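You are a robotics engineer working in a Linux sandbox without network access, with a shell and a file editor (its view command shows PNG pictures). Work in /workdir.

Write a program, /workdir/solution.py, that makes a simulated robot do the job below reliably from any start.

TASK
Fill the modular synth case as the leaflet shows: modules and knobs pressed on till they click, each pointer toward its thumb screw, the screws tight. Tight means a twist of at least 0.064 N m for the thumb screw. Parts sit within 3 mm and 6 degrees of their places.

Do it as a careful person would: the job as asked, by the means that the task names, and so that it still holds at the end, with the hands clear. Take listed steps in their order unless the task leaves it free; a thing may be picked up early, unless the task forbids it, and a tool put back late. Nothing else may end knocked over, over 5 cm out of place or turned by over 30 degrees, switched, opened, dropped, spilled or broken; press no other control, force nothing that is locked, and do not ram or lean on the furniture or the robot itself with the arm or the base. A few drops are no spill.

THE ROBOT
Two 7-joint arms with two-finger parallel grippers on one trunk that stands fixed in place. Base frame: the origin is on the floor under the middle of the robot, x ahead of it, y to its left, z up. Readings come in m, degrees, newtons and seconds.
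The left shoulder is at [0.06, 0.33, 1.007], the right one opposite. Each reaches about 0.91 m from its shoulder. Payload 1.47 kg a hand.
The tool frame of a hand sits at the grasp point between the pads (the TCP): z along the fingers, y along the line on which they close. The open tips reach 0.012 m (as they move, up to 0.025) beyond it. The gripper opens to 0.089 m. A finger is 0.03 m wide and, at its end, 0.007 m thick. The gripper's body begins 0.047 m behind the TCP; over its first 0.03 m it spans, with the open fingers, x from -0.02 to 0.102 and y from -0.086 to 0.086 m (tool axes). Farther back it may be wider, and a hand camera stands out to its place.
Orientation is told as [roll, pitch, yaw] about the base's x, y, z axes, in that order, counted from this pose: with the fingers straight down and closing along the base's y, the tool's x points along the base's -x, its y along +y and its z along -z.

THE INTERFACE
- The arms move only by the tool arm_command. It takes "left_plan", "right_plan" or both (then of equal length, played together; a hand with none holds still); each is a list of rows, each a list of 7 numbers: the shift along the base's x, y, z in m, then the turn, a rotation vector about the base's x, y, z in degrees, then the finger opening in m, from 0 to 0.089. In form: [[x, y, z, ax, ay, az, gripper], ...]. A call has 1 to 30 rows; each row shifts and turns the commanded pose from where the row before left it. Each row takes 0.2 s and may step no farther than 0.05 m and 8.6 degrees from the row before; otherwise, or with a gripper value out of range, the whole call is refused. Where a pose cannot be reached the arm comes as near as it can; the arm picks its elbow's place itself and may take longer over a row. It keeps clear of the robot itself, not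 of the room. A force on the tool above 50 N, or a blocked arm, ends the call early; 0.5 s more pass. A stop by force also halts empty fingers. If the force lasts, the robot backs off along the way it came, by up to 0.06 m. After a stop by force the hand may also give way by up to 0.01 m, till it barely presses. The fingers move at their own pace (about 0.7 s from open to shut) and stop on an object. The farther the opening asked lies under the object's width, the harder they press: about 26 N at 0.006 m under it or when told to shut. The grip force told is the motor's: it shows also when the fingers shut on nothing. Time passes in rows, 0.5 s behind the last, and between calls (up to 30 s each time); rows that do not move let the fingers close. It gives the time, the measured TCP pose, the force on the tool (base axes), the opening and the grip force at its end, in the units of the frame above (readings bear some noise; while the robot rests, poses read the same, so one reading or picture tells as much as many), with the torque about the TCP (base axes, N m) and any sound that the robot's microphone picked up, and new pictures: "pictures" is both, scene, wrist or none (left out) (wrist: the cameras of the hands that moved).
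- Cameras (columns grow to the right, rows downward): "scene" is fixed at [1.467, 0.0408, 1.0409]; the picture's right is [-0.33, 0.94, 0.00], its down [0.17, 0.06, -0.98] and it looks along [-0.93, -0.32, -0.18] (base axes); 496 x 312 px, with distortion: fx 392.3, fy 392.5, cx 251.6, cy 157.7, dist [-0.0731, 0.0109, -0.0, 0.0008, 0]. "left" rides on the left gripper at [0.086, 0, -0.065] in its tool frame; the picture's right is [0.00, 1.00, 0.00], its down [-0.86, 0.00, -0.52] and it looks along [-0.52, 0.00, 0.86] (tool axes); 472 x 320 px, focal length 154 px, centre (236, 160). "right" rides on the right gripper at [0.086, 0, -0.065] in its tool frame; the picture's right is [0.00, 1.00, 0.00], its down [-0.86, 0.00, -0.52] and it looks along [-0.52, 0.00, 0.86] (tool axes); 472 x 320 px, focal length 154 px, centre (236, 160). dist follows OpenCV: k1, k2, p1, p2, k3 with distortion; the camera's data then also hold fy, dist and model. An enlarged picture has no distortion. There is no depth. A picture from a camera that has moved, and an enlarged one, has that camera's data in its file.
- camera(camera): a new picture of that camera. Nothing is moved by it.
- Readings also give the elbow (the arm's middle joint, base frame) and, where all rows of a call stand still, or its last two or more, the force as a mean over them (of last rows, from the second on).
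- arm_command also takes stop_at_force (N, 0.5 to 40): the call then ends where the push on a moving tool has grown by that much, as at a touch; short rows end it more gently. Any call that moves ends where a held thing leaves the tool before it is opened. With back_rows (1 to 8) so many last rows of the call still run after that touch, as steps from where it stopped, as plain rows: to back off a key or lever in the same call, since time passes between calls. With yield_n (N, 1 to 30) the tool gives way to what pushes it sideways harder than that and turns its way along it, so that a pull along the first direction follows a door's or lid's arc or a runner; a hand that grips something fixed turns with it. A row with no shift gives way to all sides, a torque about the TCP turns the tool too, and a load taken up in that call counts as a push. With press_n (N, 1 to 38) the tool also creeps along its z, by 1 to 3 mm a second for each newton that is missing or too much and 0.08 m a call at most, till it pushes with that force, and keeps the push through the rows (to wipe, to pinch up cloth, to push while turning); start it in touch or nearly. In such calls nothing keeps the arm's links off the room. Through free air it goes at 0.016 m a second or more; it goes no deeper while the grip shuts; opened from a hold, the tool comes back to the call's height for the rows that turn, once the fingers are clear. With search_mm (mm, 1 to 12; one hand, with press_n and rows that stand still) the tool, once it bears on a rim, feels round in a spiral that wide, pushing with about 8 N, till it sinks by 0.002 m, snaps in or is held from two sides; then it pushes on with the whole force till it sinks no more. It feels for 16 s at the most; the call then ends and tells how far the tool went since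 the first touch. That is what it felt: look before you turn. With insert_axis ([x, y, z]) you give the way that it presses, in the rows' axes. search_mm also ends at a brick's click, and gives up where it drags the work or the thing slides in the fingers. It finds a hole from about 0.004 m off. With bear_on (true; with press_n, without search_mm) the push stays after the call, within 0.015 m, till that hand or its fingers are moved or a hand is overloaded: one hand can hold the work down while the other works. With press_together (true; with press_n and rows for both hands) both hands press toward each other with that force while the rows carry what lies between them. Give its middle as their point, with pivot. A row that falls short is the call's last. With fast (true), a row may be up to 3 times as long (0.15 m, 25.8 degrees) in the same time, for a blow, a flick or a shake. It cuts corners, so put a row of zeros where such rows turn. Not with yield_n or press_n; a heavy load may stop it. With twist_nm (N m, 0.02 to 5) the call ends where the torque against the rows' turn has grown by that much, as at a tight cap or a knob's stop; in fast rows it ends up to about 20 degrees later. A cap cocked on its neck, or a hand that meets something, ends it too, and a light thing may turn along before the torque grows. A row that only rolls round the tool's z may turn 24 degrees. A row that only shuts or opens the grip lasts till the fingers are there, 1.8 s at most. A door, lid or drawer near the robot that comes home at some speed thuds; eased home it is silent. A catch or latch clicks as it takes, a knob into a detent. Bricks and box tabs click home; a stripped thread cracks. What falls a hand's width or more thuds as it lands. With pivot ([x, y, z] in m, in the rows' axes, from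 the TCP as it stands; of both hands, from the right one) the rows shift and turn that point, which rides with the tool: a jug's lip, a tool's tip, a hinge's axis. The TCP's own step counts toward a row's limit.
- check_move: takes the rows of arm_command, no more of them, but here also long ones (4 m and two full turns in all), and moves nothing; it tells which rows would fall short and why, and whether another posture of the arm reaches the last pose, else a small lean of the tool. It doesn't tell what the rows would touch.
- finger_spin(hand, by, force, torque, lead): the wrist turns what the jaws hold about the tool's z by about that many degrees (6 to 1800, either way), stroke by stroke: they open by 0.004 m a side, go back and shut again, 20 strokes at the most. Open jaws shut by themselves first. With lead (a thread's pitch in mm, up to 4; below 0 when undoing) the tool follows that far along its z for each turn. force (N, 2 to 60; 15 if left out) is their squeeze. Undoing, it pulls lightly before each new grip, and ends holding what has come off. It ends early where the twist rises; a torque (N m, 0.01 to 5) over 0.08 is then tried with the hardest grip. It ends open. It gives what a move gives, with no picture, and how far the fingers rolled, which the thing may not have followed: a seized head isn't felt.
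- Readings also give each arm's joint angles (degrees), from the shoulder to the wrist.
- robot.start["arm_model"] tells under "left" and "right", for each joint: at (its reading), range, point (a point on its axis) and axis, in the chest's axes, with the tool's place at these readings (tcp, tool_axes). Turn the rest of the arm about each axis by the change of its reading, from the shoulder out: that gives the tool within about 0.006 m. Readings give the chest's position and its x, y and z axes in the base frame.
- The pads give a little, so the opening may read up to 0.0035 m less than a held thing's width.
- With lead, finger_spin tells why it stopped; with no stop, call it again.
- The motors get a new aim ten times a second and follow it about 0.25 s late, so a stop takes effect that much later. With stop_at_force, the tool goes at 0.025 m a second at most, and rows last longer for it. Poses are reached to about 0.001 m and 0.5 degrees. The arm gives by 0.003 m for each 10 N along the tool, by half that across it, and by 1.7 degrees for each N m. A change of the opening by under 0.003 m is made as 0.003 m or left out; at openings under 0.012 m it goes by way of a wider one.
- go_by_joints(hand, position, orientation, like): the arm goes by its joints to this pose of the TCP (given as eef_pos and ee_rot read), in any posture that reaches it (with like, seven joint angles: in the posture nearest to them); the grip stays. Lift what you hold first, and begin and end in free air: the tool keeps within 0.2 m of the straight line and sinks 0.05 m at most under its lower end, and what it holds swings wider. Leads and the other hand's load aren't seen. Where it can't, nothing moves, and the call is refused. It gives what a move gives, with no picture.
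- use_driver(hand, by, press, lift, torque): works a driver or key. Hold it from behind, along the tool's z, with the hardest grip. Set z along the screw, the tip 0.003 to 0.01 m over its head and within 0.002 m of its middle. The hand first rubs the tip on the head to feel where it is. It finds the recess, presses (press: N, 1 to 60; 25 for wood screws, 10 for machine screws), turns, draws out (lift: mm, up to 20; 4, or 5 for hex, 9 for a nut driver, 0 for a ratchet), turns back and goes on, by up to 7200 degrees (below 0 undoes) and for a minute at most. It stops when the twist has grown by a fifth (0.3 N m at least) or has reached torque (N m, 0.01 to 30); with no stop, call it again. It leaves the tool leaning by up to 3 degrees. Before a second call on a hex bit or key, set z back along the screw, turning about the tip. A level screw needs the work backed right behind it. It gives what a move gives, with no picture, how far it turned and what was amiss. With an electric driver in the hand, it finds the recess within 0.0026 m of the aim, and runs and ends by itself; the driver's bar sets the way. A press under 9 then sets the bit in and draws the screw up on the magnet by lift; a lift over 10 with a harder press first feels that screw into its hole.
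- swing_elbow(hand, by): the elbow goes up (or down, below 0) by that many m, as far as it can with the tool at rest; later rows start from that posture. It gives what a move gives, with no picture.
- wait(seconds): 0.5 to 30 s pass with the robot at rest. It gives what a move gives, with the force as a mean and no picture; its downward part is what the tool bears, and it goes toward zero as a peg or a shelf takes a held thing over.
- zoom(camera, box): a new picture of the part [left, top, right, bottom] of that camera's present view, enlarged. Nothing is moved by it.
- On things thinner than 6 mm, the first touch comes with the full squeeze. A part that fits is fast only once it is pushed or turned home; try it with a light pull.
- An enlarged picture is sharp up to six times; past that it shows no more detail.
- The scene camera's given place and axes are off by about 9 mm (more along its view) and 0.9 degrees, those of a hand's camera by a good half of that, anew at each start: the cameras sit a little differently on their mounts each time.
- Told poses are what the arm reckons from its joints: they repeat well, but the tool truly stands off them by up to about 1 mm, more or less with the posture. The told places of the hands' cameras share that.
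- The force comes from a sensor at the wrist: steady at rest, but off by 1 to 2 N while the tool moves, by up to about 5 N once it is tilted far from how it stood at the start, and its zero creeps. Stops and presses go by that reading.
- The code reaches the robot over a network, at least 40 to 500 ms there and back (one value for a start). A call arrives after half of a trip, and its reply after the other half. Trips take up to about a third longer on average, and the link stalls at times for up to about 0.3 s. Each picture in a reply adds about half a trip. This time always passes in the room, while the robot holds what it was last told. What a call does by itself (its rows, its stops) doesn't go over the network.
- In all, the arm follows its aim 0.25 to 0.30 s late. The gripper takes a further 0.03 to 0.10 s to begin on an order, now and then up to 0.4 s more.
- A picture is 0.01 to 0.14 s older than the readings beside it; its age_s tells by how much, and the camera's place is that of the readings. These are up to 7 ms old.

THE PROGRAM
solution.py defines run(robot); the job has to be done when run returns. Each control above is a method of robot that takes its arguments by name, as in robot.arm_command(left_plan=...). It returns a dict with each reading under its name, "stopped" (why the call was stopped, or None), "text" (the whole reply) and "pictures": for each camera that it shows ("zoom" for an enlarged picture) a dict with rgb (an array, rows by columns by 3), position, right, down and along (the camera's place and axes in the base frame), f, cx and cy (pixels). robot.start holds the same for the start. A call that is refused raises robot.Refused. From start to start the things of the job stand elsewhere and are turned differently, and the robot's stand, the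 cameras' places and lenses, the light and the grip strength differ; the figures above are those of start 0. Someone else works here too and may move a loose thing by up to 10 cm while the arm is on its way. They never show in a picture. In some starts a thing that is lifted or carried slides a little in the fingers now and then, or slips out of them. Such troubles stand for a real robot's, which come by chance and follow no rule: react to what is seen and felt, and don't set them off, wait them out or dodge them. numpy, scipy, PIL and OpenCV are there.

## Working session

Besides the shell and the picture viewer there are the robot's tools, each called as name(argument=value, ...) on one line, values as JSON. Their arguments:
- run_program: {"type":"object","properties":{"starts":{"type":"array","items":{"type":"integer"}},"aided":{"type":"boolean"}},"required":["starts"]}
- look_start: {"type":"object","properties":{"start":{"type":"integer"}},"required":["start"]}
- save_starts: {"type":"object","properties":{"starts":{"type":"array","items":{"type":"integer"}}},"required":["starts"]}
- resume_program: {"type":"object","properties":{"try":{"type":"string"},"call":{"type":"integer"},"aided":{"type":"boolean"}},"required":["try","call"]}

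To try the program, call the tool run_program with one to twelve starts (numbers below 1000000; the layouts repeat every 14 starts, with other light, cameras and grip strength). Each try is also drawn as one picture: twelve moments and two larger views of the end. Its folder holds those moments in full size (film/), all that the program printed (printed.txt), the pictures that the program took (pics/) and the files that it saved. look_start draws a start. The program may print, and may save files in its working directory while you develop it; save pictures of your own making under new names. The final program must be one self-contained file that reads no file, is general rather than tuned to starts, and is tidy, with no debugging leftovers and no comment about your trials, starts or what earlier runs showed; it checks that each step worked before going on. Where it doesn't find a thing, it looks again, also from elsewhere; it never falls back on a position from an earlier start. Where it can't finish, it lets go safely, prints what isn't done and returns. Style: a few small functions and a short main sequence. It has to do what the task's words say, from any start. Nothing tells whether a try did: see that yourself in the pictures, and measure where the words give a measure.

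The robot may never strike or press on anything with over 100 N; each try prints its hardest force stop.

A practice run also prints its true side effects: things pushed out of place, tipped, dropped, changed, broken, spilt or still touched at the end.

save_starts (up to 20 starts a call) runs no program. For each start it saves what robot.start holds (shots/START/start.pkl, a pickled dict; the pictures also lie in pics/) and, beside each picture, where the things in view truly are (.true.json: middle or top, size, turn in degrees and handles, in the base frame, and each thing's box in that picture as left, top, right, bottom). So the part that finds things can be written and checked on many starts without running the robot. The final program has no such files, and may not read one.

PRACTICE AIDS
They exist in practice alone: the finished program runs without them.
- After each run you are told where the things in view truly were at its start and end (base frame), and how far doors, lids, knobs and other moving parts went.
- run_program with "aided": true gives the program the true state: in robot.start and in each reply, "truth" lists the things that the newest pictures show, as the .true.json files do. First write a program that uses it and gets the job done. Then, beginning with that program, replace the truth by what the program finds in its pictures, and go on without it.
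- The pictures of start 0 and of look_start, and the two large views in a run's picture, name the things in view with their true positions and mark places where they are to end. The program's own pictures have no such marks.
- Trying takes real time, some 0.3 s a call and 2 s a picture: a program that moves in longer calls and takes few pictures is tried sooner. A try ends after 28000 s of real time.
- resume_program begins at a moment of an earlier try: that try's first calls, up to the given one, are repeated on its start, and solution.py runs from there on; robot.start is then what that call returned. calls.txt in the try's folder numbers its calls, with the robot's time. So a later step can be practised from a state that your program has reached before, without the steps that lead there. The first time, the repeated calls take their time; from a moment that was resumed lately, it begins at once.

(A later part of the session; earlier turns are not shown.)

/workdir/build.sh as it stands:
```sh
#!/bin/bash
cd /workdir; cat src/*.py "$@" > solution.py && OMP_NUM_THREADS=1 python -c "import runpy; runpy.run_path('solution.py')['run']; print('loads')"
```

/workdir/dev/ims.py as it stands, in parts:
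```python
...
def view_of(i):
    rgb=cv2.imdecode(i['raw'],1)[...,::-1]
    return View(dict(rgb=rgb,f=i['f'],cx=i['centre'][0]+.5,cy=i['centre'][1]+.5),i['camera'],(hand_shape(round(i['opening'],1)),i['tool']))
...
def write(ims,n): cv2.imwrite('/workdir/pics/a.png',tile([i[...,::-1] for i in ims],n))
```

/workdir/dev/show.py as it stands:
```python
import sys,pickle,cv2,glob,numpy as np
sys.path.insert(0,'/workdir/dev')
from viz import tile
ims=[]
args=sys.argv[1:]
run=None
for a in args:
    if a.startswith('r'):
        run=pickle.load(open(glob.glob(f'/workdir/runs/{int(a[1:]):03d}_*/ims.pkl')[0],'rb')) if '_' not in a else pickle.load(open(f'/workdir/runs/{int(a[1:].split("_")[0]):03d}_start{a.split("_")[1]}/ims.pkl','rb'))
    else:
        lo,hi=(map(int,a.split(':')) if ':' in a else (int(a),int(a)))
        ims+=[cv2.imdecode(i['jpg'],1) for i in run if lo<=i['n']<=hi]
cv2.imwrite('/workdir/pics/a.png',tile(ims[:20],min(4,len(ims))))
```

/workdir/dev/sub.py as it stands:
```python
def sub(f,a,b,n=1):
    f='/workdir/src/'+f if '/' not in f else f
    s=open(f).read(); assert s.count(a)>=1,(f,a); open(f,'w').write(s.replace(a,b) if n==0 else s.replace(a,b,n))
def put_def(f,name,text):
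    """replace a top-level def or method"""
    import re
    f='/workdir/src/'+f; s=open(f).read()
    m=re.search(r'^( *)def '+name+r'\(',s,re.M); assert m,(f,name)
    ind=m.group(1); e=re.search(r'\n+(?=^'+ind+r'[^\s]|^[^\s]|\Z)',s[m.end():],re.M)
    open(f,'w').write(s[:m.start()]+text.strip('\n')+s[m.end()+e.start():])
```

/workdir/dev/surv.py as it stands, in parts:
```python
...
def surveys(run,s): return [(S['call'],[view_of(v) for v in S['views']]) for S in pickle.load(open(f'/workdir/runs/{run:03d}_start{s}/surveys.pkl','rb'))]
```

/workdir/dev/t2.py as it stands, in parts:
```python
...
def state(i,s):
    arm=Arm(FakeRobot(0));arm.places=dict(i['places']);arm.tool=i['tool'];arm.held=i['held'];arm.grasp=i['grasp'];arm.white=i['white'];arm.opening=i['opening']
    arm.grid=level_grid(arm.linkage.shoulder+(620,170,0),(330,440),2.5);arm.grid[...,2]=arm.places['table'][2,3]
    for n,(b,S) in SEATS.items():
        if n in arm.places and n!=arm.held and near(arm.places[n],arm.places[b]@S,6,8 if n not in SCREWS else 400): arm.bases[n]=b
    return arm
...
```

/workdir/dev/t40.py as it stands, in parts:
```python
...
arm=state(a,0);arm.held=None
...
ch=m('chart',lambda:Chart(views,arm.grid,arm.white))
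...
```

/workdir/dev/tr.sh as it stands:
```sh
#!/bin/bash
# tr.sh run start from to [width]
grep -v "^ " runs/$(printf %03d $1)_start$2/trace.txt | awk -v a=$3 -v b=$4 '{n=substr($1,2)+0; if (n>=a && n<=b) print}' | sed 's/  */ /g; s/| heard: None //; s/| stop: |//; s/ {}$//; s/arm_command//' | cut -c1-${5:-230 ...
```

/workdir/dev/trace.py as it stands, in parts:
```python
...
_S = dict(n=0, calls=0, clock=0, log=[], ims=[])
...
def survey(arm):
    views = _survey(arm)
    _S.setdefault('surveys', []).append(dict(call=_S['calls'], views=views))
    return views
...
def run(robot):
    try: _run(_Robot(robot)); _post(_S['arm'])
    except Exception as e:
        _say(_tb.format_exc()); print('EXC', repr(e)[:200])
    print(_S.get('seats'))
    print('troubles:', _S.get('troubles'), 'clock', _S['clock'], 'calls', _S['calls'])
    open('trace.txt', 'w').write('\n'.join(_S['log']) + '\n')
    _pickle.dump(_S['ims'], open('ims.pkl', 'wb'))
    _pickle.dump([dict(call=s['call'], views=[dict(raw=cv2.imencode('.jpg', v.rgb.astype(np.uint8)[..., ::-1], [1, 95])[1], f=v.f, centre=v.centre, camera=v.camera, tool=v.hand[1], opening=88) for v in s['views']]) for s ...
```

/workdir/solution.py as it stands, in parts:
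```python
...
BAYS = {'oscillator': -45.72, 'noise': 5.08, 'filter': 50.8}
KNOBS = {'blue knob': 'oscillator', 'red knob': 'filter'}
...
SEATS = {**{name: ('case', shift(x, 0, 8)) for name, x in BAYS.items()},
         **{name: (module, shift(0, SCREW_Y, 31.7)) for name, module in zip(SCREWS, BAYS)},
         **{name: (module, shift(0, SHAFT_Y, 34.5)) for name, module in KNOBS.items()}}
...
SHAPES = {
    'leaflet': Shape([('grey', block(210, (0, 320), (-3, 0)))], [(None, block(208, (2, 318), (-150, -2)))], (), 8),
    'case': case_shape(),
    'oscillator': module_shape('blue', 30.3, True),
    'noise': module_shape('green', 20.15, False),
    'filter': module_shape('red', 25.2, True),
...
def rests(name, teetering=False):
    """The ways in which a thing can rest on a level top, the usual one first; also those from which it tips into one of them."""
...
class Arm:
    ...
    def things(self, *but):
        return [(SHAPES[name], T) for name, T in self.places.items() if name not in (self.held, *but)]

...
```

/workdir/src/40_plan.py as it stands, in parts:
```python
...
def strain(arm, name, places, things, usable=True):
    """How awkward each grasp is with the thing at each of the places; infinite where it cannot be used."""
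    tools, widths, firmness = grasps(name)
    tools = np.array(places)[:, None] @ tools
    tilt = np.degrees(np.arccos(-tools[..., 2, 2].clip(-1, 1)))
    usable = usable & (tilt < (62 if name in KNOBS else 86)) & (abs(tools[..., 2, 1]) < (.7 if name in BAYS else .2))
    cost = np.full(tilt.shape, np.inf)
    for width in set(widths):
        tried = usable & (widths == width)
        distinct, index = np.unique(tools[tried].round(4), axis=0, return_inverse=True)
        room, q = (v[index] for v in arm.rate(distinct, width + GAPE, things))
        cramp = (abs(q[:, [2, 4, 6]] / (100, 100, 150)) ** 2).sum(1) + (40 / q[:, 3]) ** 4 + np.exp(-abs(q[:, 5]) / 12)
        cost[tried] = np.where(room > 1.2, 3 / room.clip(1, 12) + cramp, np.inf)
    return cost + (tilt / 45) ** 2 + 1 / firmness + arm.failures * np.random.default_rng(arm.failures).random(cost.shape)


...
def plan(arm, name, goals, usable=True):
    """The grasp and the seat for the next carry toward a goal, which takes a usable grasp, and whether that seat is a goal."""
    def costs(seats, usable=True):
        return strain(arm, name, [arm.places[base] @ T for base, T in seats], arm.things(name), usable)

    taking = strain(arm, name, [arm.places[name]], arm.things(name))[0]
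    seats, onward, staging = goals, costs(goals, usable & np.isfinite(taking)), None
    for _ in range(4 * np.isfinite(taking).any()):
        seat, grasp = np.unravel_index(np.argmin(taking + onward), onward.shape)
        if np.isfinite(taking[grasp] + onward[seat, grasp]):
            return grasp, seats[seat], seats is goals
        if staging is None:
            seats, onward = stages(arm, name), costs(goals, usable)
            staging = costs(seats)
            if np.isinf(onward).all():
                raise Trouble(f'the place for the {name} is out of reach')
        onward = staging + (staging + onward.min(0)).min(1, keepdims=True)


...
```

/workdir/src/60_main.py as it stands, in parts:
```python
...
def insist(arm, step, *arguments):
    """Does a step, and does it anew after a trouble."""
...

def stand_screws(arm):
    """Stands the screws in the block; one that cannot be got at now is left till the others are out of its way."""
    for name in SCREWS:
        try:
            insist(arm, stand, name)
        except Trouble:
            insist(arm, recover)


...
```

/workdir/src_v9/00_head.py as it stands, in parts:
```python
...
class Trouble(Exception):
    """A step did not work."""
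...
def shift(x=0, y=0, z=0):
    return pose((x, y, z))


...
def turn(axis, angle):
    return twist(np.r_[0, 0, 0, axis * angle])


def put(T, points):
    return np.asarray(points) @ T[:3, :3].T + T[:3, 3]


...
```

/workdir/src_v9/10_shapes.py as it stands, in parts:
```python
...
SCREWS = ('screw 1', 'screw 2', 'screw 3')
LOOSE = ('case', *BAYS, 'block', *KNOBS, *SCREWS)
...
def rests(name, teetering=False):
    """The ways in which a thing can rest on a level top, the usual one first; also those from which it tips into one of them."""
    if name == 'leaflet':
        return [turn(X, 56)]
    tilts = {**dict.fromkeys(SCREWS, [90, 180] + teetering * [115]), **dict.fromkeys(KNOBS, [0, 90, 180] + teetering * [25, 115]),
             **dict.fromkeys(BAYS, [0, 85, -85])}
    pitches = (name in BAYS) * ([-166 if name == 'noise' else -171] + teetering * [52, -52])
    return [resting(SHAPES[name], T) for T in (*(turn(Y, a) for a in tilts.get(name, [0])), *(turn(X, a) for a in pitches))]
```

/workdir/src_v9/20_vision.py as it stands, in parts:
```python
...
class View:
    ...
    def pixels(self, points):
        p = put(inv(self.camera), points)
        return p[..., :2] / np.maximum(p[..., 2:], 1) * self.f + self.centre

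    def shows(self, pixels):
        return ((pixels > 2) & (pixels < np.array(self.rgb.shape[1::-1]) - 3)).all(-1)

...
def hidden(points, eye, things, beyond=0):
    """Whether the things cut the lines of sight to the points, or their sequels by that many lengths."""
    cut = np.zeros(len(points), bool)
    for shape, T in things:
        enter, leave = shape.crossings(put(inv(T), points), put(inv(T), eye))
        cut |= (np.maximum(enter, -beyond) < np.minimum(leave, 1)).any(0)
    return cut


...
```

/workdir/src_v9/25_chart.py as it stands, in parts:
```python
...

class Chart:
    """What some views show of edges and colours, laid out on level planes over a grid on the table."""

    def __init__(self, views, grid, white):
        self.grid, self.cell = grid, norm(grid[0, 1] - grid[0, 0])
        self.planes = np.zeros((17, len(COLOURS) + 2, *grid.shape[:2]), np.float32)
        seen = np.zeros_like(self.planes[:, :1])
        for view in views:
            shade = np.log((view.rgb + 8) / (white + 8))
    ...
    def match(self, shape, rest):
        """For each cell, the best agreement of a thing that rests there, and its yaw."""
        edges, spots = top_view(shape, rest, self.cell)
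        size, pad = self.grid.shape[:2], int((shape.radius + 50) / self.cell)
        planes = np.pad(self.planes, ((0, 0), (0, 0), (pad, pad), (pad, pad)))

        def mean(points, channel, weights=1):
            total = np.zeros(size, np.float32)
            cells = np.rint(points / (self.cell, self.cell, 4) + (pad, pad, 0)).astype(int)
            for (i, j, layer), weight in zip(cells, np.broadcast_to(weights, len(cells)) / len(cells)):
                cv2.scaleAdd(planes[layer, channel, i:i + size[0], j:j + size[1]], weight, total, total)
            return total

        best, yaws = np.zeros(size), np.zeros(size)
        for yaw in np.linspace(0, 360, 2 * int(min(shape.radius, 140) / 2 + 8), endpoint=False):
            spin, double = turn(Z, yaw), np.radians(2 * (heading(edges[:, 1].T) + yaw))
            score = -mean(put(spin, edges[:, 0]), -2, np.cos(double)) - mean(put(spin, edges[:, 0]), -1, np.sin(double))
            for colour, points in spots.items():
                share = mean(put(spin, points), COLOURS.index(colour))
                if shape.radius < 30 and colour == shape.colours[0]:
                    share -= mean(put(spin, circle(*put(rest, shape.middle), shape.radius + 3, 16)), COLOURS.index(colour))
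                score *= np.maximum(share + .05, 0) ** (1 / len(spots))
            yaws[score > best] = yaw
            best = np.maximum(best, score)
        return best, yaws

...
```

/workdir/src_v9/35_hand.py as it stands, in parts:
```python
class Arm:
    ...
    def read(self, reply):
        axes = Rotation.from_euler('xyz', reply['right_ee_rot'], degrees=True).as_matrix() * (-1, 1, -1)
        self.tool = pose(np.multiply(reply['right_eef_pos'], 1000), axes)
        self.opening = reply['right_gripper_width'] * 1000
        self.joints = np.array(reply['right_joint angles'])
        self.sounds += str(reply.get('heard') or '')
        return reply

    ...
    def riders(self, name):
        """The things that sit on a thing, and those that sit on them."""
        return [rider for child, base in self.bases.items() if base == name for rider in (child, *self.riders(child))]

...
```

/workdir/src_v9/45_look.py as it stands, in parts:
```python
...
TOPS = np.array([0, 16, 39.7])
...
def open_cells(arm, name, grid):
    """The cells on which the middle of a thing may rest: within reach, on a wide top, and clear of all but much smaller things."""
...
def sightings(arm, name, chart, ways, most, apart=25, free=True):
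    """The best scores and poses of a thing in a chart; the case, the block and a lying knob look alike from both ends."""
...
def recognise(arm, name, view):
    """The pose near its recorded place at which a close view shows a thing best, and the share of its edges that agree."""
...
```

```bash
cd /workdir && cat > /tmp/e.py <<'EOF'
import sys; sys.path.insert(0,'/workdir/dev')
from sub import *
sub('25_chart.py','''        size, pad = self.grid.shape[:2], int((shape.radius + 50) / self.cell)
        planes = np.pad(self.planes, ((0, 0), (0, 0), (pad, pad), (pad, pad)))
''','''        size = self.grid.shape[:2]
''')
sub('25_chart.py','''            cells = np.rint(points / (self.cell, self.cell, 4) + (pad, pad, 0)).astype(int)
            for (i, j, layer), weight in zip(cells, np.broadcast_to(weights, len(cells)) / len(cells)):
                cv2.scaleAdd(planes[layer, channel, i:i + size[0], j:j + size[1]], weight, total, total)
''','''            cells = np.rint(points / (self.cell, self.cell, 4)).astype(int).tolist()
            for (i, j, layer), weight in zip(cells, np.broadcast_to(weights, len(cells)) / len(cells)):
                part = overlap(total, -i, -j)
                cv2.scaleAdd(overlap(self.planes[layer, channel], i, j), weight, part, part)
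''')
sub('25_chart.py','''class Chart:''','''def overlap(plane, i, j):
    """The part of a plane that it still covers itself when it is shifted by some cells."""
    return plane[max(i, 0):plane.shape[0] + i, max(j, 0):plane.shape[1] + j]


class Chart:''')
sub('20_vision.py','''    cut = np.zeros(len(points), bool)
''','''    if len(points) > 4000:
        return np.concatenate([hidden(part, eye, things, beyond) for part in np.array_split(points, 2)])
    cut = np.zeros(len(points), bool)
''')
sub('40_plan.py','''    tools = np.array(places)[:, None] @ tools
    tilt = np.degrees(np.arccos(-tools[..., 2, 2].clip(-1, 1)))
    usable = usable & (tilt < (62 if name in KNOBS else 86)) & (abs(tools[..., 2, 1]) < (.7 if name in BAYS else .2))
''','''    places = np.array(places)
    cant, rise = (places[:, 2] @ tools[..., k].T for k in (1, 2))
    tilt = np.degrees(np.arccos(-rise.clip(-1, 1)))
    usable = usable & (tilt < (62 if name in KNOBS else 86)) & (abs(cant) < (.7 if name in BAYS else .2))
''')
sub('40_plan.py','''        tried = usable & (widths == width)
        distinct, index = np.unique(tools[tried].round(4), axis=0, return_inverse=True)
''','''        tried = place, grasp = np.nonzero(usable & (widths == width))
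        distinct, index = np.unique((places[place] @ tools[grasp]).round(4), axis=0, return_inverse=True)
''')
EOF
cp solution.py /tmp/old_sol.py; python /tmp/e.py; ./build.sh; cd dev;  OMP_NUM_THREADS=1 python t40.py; cat > t41.py <<'EOF'
from t2 import *
import importlib.util
sp=importlib.util.spec_from_file_location('old','/tmp/old_sol.py');old=importlib.util.module_from_spec(sp);sp.loader.exec_module(old)
I=ims(42,506);a=[i for i in I.values() if i['name']=='oscillator' and i['held']][0];arm=state(a,0);arm.held=None
views=surveys(42,506)[0][1];ch=Chart(views,arm.grid,arm.white)
for n in('leaflet','case','screw 1','red knob','filter'):
    A=ch.match(SHAPES[n],rests(n)[0]);B=old.Chart.match(ch,SHAPES[n],rests(n)[0]);print(n,abs(A[0]-B[0]).max(),A[0].max())
P=[arm.places['filter'],arm.places['case']@SEATS['filter'][1]]
A=strain(arm,'filter',P,arm.things('filter'));B=old.strain(arm,'filter',P,arm.things('filter'));print(np.allclose(A,B),np.isfinite(A).sum())
EOF
OMP_NUM_THREADS=1 python t41.py
```

```text
loads
rss 83
rss 113 (320, 472, 3)
chart peak 91 kept 54 2.3s
sight leaflet peak 7 kept 0 1.0s
sight case peak 7 kept 0 1.2s
sight screw 1 peak 9 kept 0 1.6s
rough peak 12 kept 0 3.1s
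450 grasps oscillator peak 10 kept 0 14.0s
680 grasps noise peak 9 kept 0 10.2s
426 grasps filter peak 9 kept 0 13.9s
7916 grasps blue knob peak 11 kept 1 3.1s
7916 grasps red knob peak 11 kept 1 2.8s
7334 grasps screw 1 peak 9 kept 1 2.6s
7334 grasps screw 2 peak 9 kept 1 2.5s
7334 grasps screw 3 peak 9 kept 1 2.5s
plan noise peak 23 kept 0 4.6s
plan screw peak 22 kept 0 1.3s
stage filter peak 13 kept 0 2.5s
stage red knob peak 113 kept 3 7.8s
stage screw 2 peak 87 kept 2 6.6s
slide peak 6 kept 1 2.1s
tow peak 12 kept 0 0.4s
free peak 0 kept 0 0.0s
rss 263
leaflet 0.01318596675992012 0.4402541518211365
case 0.0 0.49011003971099854
screw 1 0.0 0.1728980392217636
red knob 0.0 0.4185263216495514
filter 0.0 0.7172708511352539
True 141
```

```bash
cd /workdir && python dev/show.py r44_600 156 158 162 165 r44_605 200:201 r44_611 190:191; for s in 605 611; do grep -E "fit|plan |tow " runs/044_start$s/trace.txt | tail -12 | sed 's/  */ /g' | cut -c1-120; done
```

```text
[1272 t3038] fit 219 screw 2 0.88 [596.4 -52.2 737.3] d [-0.5 5.4 0. 0. -0. 0. ]
[1272 t3038] plan screw 2 none
[1272 t3038] tow screw 2 q [ 29. 14. -2. 127. 1. 24. -1.]
[1285 t3087] fit 220 screw 2 0.88 [596.2 -53.9 737.2] d [-0.8 3.7 -0.1 0. -0. 0. ]
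[1285 t3087] plan screw 2 none
[1285 t3087] tow screw 2 q [ 28. 14. -1. 127. 0. 24. -0.]
[1298 t3138] fit 221 screw 2 0.85 [597. -43.3 737.4] d [ 1.1 -4.8 0.1 -0. 0. -0.2]
[1298 t3138] plan screw 2 none
[1298 t3138] tow screw 2 q [ 28. 15. 1. 126. -1. 25. 0.]
[1311 t3187] fit 222 screw 2 0.84 [596.9 -47.5 737.3] d [-1.2 4.9 -0.1 0. -0. 0. ]
[1311 t3187] plan screw 2 none
[1311 t3187] tow screw 2 q [ 26. 14. 1. 126. -1. 24. 1.]
[1020 t3113] fit 193 screw 1 0.87 [ 567.2 -242.5 737.6] d [ 0.9 0.6 0.1 -0. -0. -0.4]
[1020 t3113] plan screw 1 none
[1020 t3113] tow screw 1 q [ 25. -0. -15. 146. 0. 19. -0.]
[1034 t3172] fit 194 screw 1 0.90 [ 571.3 -238.1 737.6] d [-0.1 -0.2 -0. -0. -0. 1. ]
[1034 t3172] plan screw 1 none
[1034 t3172] tow screw 1 q [ 24. 1. -13. 145. 1. 19. -1.]
[1048 t3230] fit 195 screw 1 0.91 [ 568.8 -240.4 737.5] d [ 1. 1.8 -0.1 0. 0. -0. ]
[1048 t3230] plan screw 1 none
[1048 t3230] tow screw 1 q [ 22. 0. -12. 146. 0. 19. 0.]
[1061 t3286] fit 196 screw 1 0.87 [ 572.5 -236.2 737.6] d [-0.2 -0.3 0. -0. -0. -0.3]
[1061 t3286] plan screw 1 none
[1061 t3286] tow screw 1 q [ 20. 1. -10. 144. 2. 20. -2.]
```

View /workdir/pics/a.png

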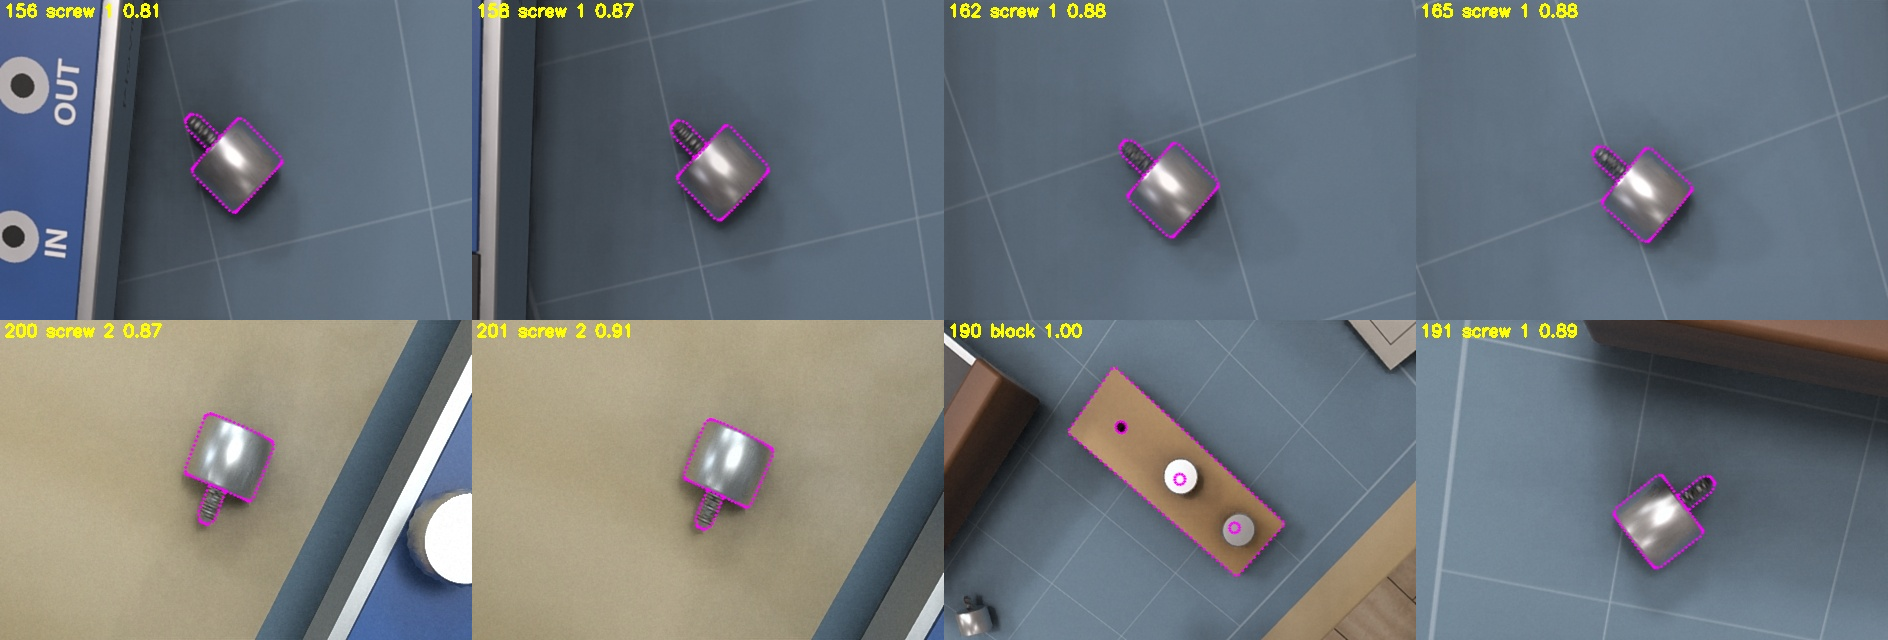

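```bash
cd /workdir && dev/tr.sh 44 603 537 640 120 | grep -E "fit|TROUBLE|DROP|survey"; cat > dev/t42.py <<'EOF'
from t2 import *
out=[]
for s,p in ((602,(572,-139,737)),(603,(580,-223,737)),(607,(600,-260,737)),(609,(611,-268,737))):
    I=ims(44,s);a=I[max(I)];arm=state(a,0);name='screw 1'
    for n in SCREWS[1:]:
        if arm.places[n][2,2]>.9: arm.bases[n]='block'
    views=surveys(44,s)[-1][1];found=[]
    for top in TOPS:
        ch=Chart(views,arm.grid+top*Z,arm.white)
        found+=sightings(arm,name,ch,rests(name),8)
        if top==0:
            k=np.unravel_index(norm(ch.grid[...,:2]-p[:2],axis=2).argmin(),ch.grid.shape[:2]);sl=np.s_[k[0]-2:k[0]+3,k[1]-2:k[1]+3]
            print(s,'true',[ch.match(SHAPES[name],r)[0][sl].max().round(3)*1000 for r in rests(name)],open_cells(arm,name,ch.grid)[sl].mean())
    print([(int(sc*1000),put(T,SHAPES[name].middle).round().astype(int).tolist(),int(T[2,2])) for sc,T in sorted(found,key=lambda f:-f[0])[:10]])
    row=[]
    for v in views:
        u=v.pixels(np.array(p,float))
        if v.shows(u): row.append(cv2.resize(cv2.getRectSubPix(v.rgb.astype(np.uint8),(60,60),tuple(map(float,u))),(240,240),interpolation=cv2.INTER_CUBIC))
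    out+=(row+[0*row[0]]*6)[:6]
write(out,6)
EOF
cd dev; OMP_NUM_THREADS=1 python t42.py
```

```text
[537 t882] DROP screw 1 [ 580.3 -222.2 728.5] [ 579.5 -222.7 829.7]
[537 t882] !! TROUBLE dropped
[545 t892] fit 157 block 1.00 [ 525. -272.9 736.5] d [-0.3 0.7 -0.2 0. 0. -0.2]
[550 t899] fit 158 screw 1 0.35 [ 579.4 -223.4 777.4] d [-0.2 -0.7 -0. 0. -0. -0.3]
[555 t906] fit 159 screw 1 0.30 [ 607.3 -216.7 776.3] d [ 27.7 6. -1.1 -70.5 68.3 69.4]
[555 t906] survey q [ 10. 1. -2. 136. 2. 28. -66.]
[579 t942] fit 160 screw 1 0.51 [ 580.9 -223.2 739.3] d [ 0.9 1.8 0.1 0. 0. -0.4]
[583 t947] fit 161 screw 1 0.52 [ 581.4 -224.1 739.3] d [ 1.4 0.9 0.1 -0. 0. -165.5]
[587 t953] fit 162 screw 1 0.48 [ 797.2 -106.7 776.3] d [ 2.3 3.3 -2.6 82.2 -46.8 53.8]
[591 t959] fit 163 screw 1 0.46 [ 788.3 -105.7 776.3] d [ -6.7 4.3 -2.6 23.3 -87.4 -16.9]
[602 t975] fit 164 screw 1 0.34 [ 951.6 -386.3 739.2] d [-8.4 -1.3 2.6 88.3 20.5 20.5]
[607 t982] fit 165 screw 1 0.36 [ 960.7 -387.1 736.7] d [ 0.8 -2.1 0. -0. 0. -75.3]
[613 t990] fit 166 screw 1 0.44 [ 614.6 -125.7 776.3] d [ 9.7 6.8 -2.7 -21.4 -112.3 -110.5]
[618 t997] fit 167 screw 1 0.51 [ 613.1 -120.5 776.4] d [ 8.1 12. -2.6 89.4 -16.5 23.9]
[629 t1014] fit 168 screw 1 0.25 [ 392. -555. 739.2] d [ -27.9 12.5 -0. -0. 0. -129.2]
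[634 t1021] fit 169 screw 1 0.21 [ 396. -565.9 739.2] d [ -24. 1.6 -0. -0. -0. -115.8]
[634 t1021] !! TROUBLE the screw 1 was not found
602 true [np.float64(154.0), np.float64(301.0)] 1.0
[(300, [575, -142, 739], -1), (173, [475, -537, 739], -1), (162, [467, -562, 739], -1), (135, [800, -235, 779], -1), (118, [620, -132, 779], -1), (115, [457, -595, 739], -1), (113, [697, -290, 779], -1), (113, [442, -485, 739], 0), (111, [957, -482, 737], 0), (101, [397, -440, 737], 0)]
603 true [np.float64(196.0), np.float64(357.0)] 0.88
[(357, [580, -222, 739], -1), (142, [960, -385, 737], 0), (141, [782, -107, 779], -1), (141, [400, -492, 739], -1), (137, [622, -235, 779], 0), (120, [420, -570, 739], 0), (119, [360, -435, 739], -1), (115, [367, -515, 739], -1), (112, [465, -450, 739], -1), (110, [397, -435, 739], -1)]
607 true [np.float64(195.0), np.float64(367.0)] 0.92
[(366, [600, -260, 740], -1), (198, [615, -292, 779], -1), (195, [467, -552, 740], -1), (171, [442, -485, 740], 0), (162, [637, -112, 779], -1), (140, [460, -577, 740], -1), (114, [727, -302, 779], 0), (108, [750, -132, 779], 0), (101, [625, -190, 779], -1), (97, [477, -597, 740], 0)]
609 true [np.float64(185.0), np.float64(417.0)] 0.8
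[(417, [610, -270, 739], -1), (179, [632, -320, 778], 0), (130, [400, -450, 739], -1), (122, [745, -330, 778], -1), (120, [747, -155, 778], 0), (119, [957, -380, 736], 0), (119, [635, -147, 778], -1), (107, [442, -385, 739], -1), (106, [352, 80, 739], -1), (101, [360, -470, 739], 0)]
```

View /workdir/pics/a.png

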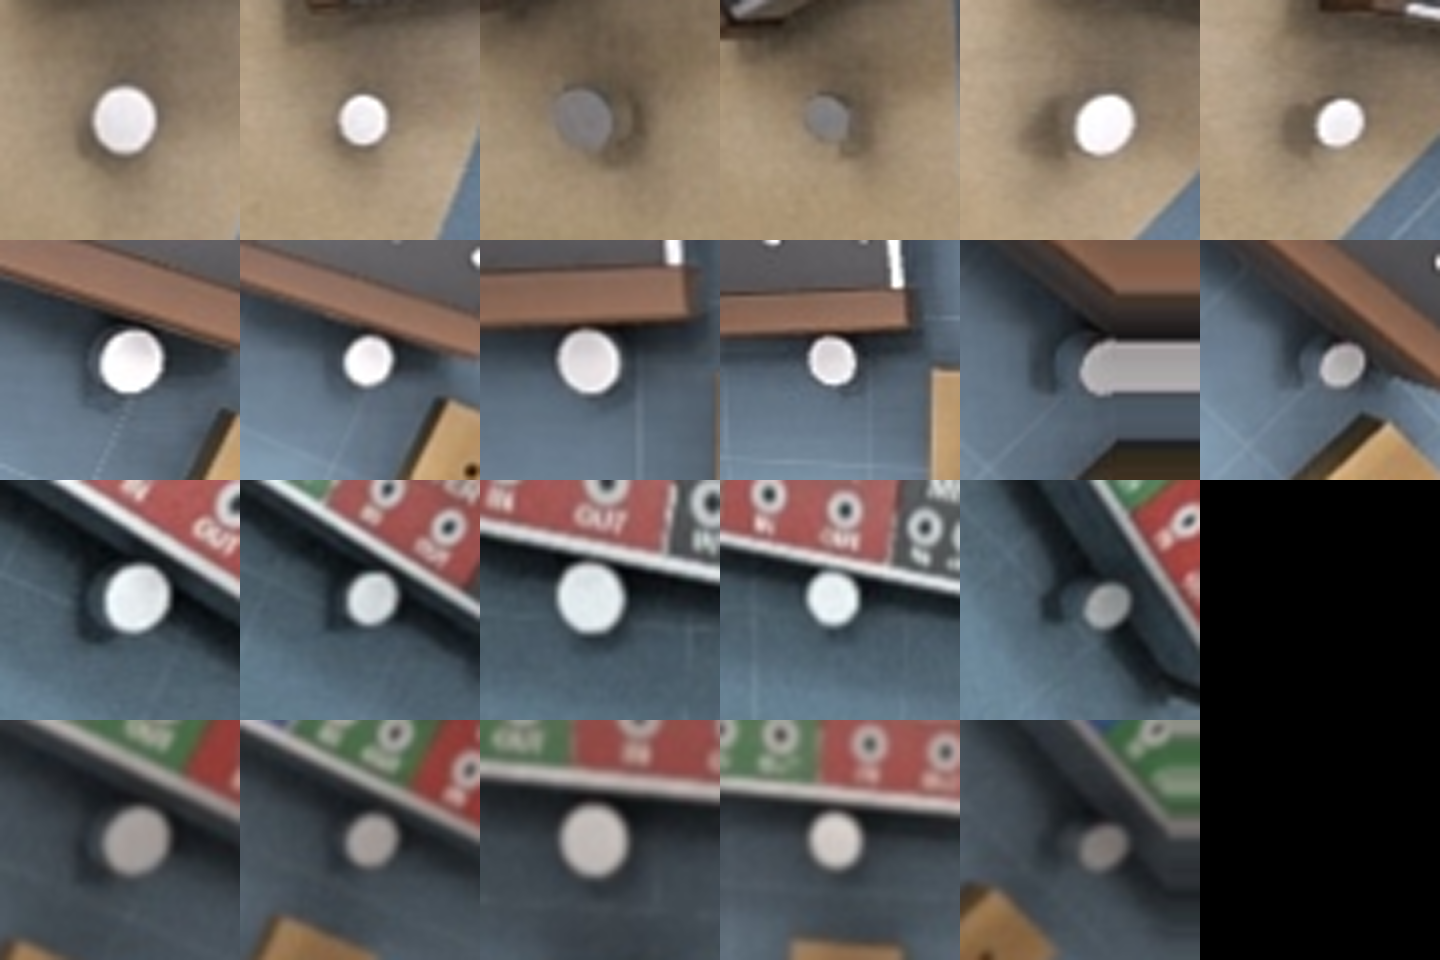

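```bash
cd /workdir && cat > /tmp/e.py <<'EOF'
import sys; sys.path.insert(0,'/workdir/dev')
from sub import *
sub('10_shapes.py','''    tilts = {**dict.fromkeys(SCREWS, [90, 180] + teetering * [115]), **dict''','''    tilts = {**dict.fromkeys(SCREWS, [90, 180, 115 * teetering]), **dict''')
sub('40_plan.py','''            staging = costs(seats)
            if np.isinf(onward).all():
                raise Trouble(f'the place for the {name} is out of reach')
        onward = staging + (staging + onward.min(0)).min(1, keepdims=True)
''','''            staging = costs(seats)
        onward = staging + (staging + onward.min(0)).min(1, keepdims=True)
        if np.isinf(onward).all():
            raise Trouble(f'the place for the {name} is out of reach')
''')
put_def('60_main.py','stand_screws','''
def try_each(arm, step, names):
    """Does a step with each thing; gives those for which it failed, as the others may have been in their way."""
    left = []
    for name in names:
        try:
            insist(arm, step, name)
        except Trouble:
            insist(arm, recover)
            left.append(name)
    return left
''')
sub('60_main.py','''        stand_screws(arm)
        for name in (*sorted(SCREWS, key=lambda name: name not in arm.bases), *KNOBS):
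''','''        try_each(arm, stand, reversed(SCREWS))
        for name in (*try_each(arm, mount, SCREWS), *KNOBS):
''')
EOF
python /tmp/e.py; ./build.sh; cat > dev/t43.py <<'EOF'
from t2 import *
def st(s,n):
    I=ims(44,s);a=I[n];arm=state(a,0);arm.held=None
    full=[i for i in I.values() if all(n in i['places'] for n in LOOSE)][0]['places']
    arm.bench = ConvexHull(np.vstack([put(full[name], SHAPES[name].corners) for name in LOOSE])[:, :2]).equations
    for m in SCREWS:
        if m not in arm.bases and arm.places[m][2,2]>.9 and m!=a['name']: arm.bases[m]='block'
    return arm,a
for s,n in((600,162),(605,219),(611,193)):
    arm,a=st(s,n);name=a['name'];arm.places[name]=a['T']
    for free in (0,1):
      if free:
        for m in arm.riders('block'): arm.places[m]=shift(z=-500);del arm.bases[m]
      for x in (-36,0,36):
        hole=shift(x,0,16)
        try: r=plan(arm,name,[('block', hole @ shift(z=-3) @ turn(Z, a) @ turn(Y, 5) @ shift(z=4)) for a in range(0, 360, 15)]);r=r and r[2]
        except Trouble as e: r=str(e)
        print(s,free,x,r)
for s,ns in((603,(160,161)),(602,range(150,400)),(607,range(230,400)),(609,range(170,400))):
    I=ims(44,s);k=0
    for n in ns:
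        if n in I and I[n]['name']=='screw 1' and I[n]['T'] is not None and abs(put(I[n]['T'],SHAPES['screw 1'].middle)[2]-739.5)<2 and I[n]['share']>.45 and I[n]['T'][2,2]<-.9 and k<3:
            arm,a=st(s,n);k+=1
            T,sh=recognise(arm,'screw 1',view_of(a));print(s,n,round(a['share'],2),round(sh,2),put(T,SHAPES['screw 1'].middle).round(),T[2,2].round(1))
EOF
cd dev; OMP_NUM_THREADS=1 python t43.py
```

```text
loads
600 0 -36 the place for the screw 1 is out of reach
600 0 0 the place for the screw 1 is out of reach
600 0 36 False
600 1 -36 False
600 1 0 False
600 1 36 False
605 0 -36 True
605 0 0 the place for the screw 2 is out of reach
605 0 36 the place for the screw 2 is out of reach
605 1 -36 True
605 1 0 the place for the screw 2 is out of reach
605 1 36 the place for the screw 2 is out of reach
611 0 -36 True
611 0 0 True
611 0 36 the place for the screw 1 is out of reach
611 1 -36 True
611 1 0 True
611 1 36 True
603 160 0.51 0.84 [ 580. -223.  740.] 1.0
603 161 0.52 0.86 [ 580. -223.  740.] 1.0
602 159 0.59 0.87 [ 573. -141.  740.] 1.0
602 173 0.62 0.91 [ 573. -141.  740.] 1.0
602 187 0.55 0.88 [ 572. -141.  740.] 1.0
607 231 0.46 0.72 [ 600. -260.  740.] 1.0
607 232 0.54 0.88 [ 600. -260.  740.] 1.0
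607 243 0.46 0.72 [ 600. -260.  740.] 1.0
609 189 0.46 0.72 [ 611. -268.  739.] 1.0
```

```bash
cd /workdir && python - <<'EOF'
import sys; sys.path.insert(0,'/workdir/dev')
from sub import *
f='/workdir/dev/trace.py'
sub(f,"append(dict(call=_S['calls'], views=views))","append(dict(call=_S['calls'], views=[dict(raw=cv2.imencode('.jpg', v.rgb.astype(np.uint8)[..., ::-1], [1, 95])[1], f=v.f, centre=v.centre, camera=v.camera, tool=v.hand[1], opening=88, view=v if 'surveys' not in _S or not _S['surveys'] else None) for v in views]))")
s=open(f).read()
i=s.index("    _pickle.dump([dict(call=s['call']")
s=s[:i]+"""    for S in _S.get('surveys', []):
        for v in S['views']:
            view = v.pop('view')
            if view: v['camera'] = view.camera
    _pickle.dump(_S.get('surveys', []), open('surveys.pkl', 'wb'))
    import resource; print('MB', resource.getrusage(resource.RUSAGE_SELF).ru_maxrss // 1024)
"""
open(f,'w').write(s)
EOF
./build.sh dev/trace.py dev/drop4.py
```

```text
loads
```

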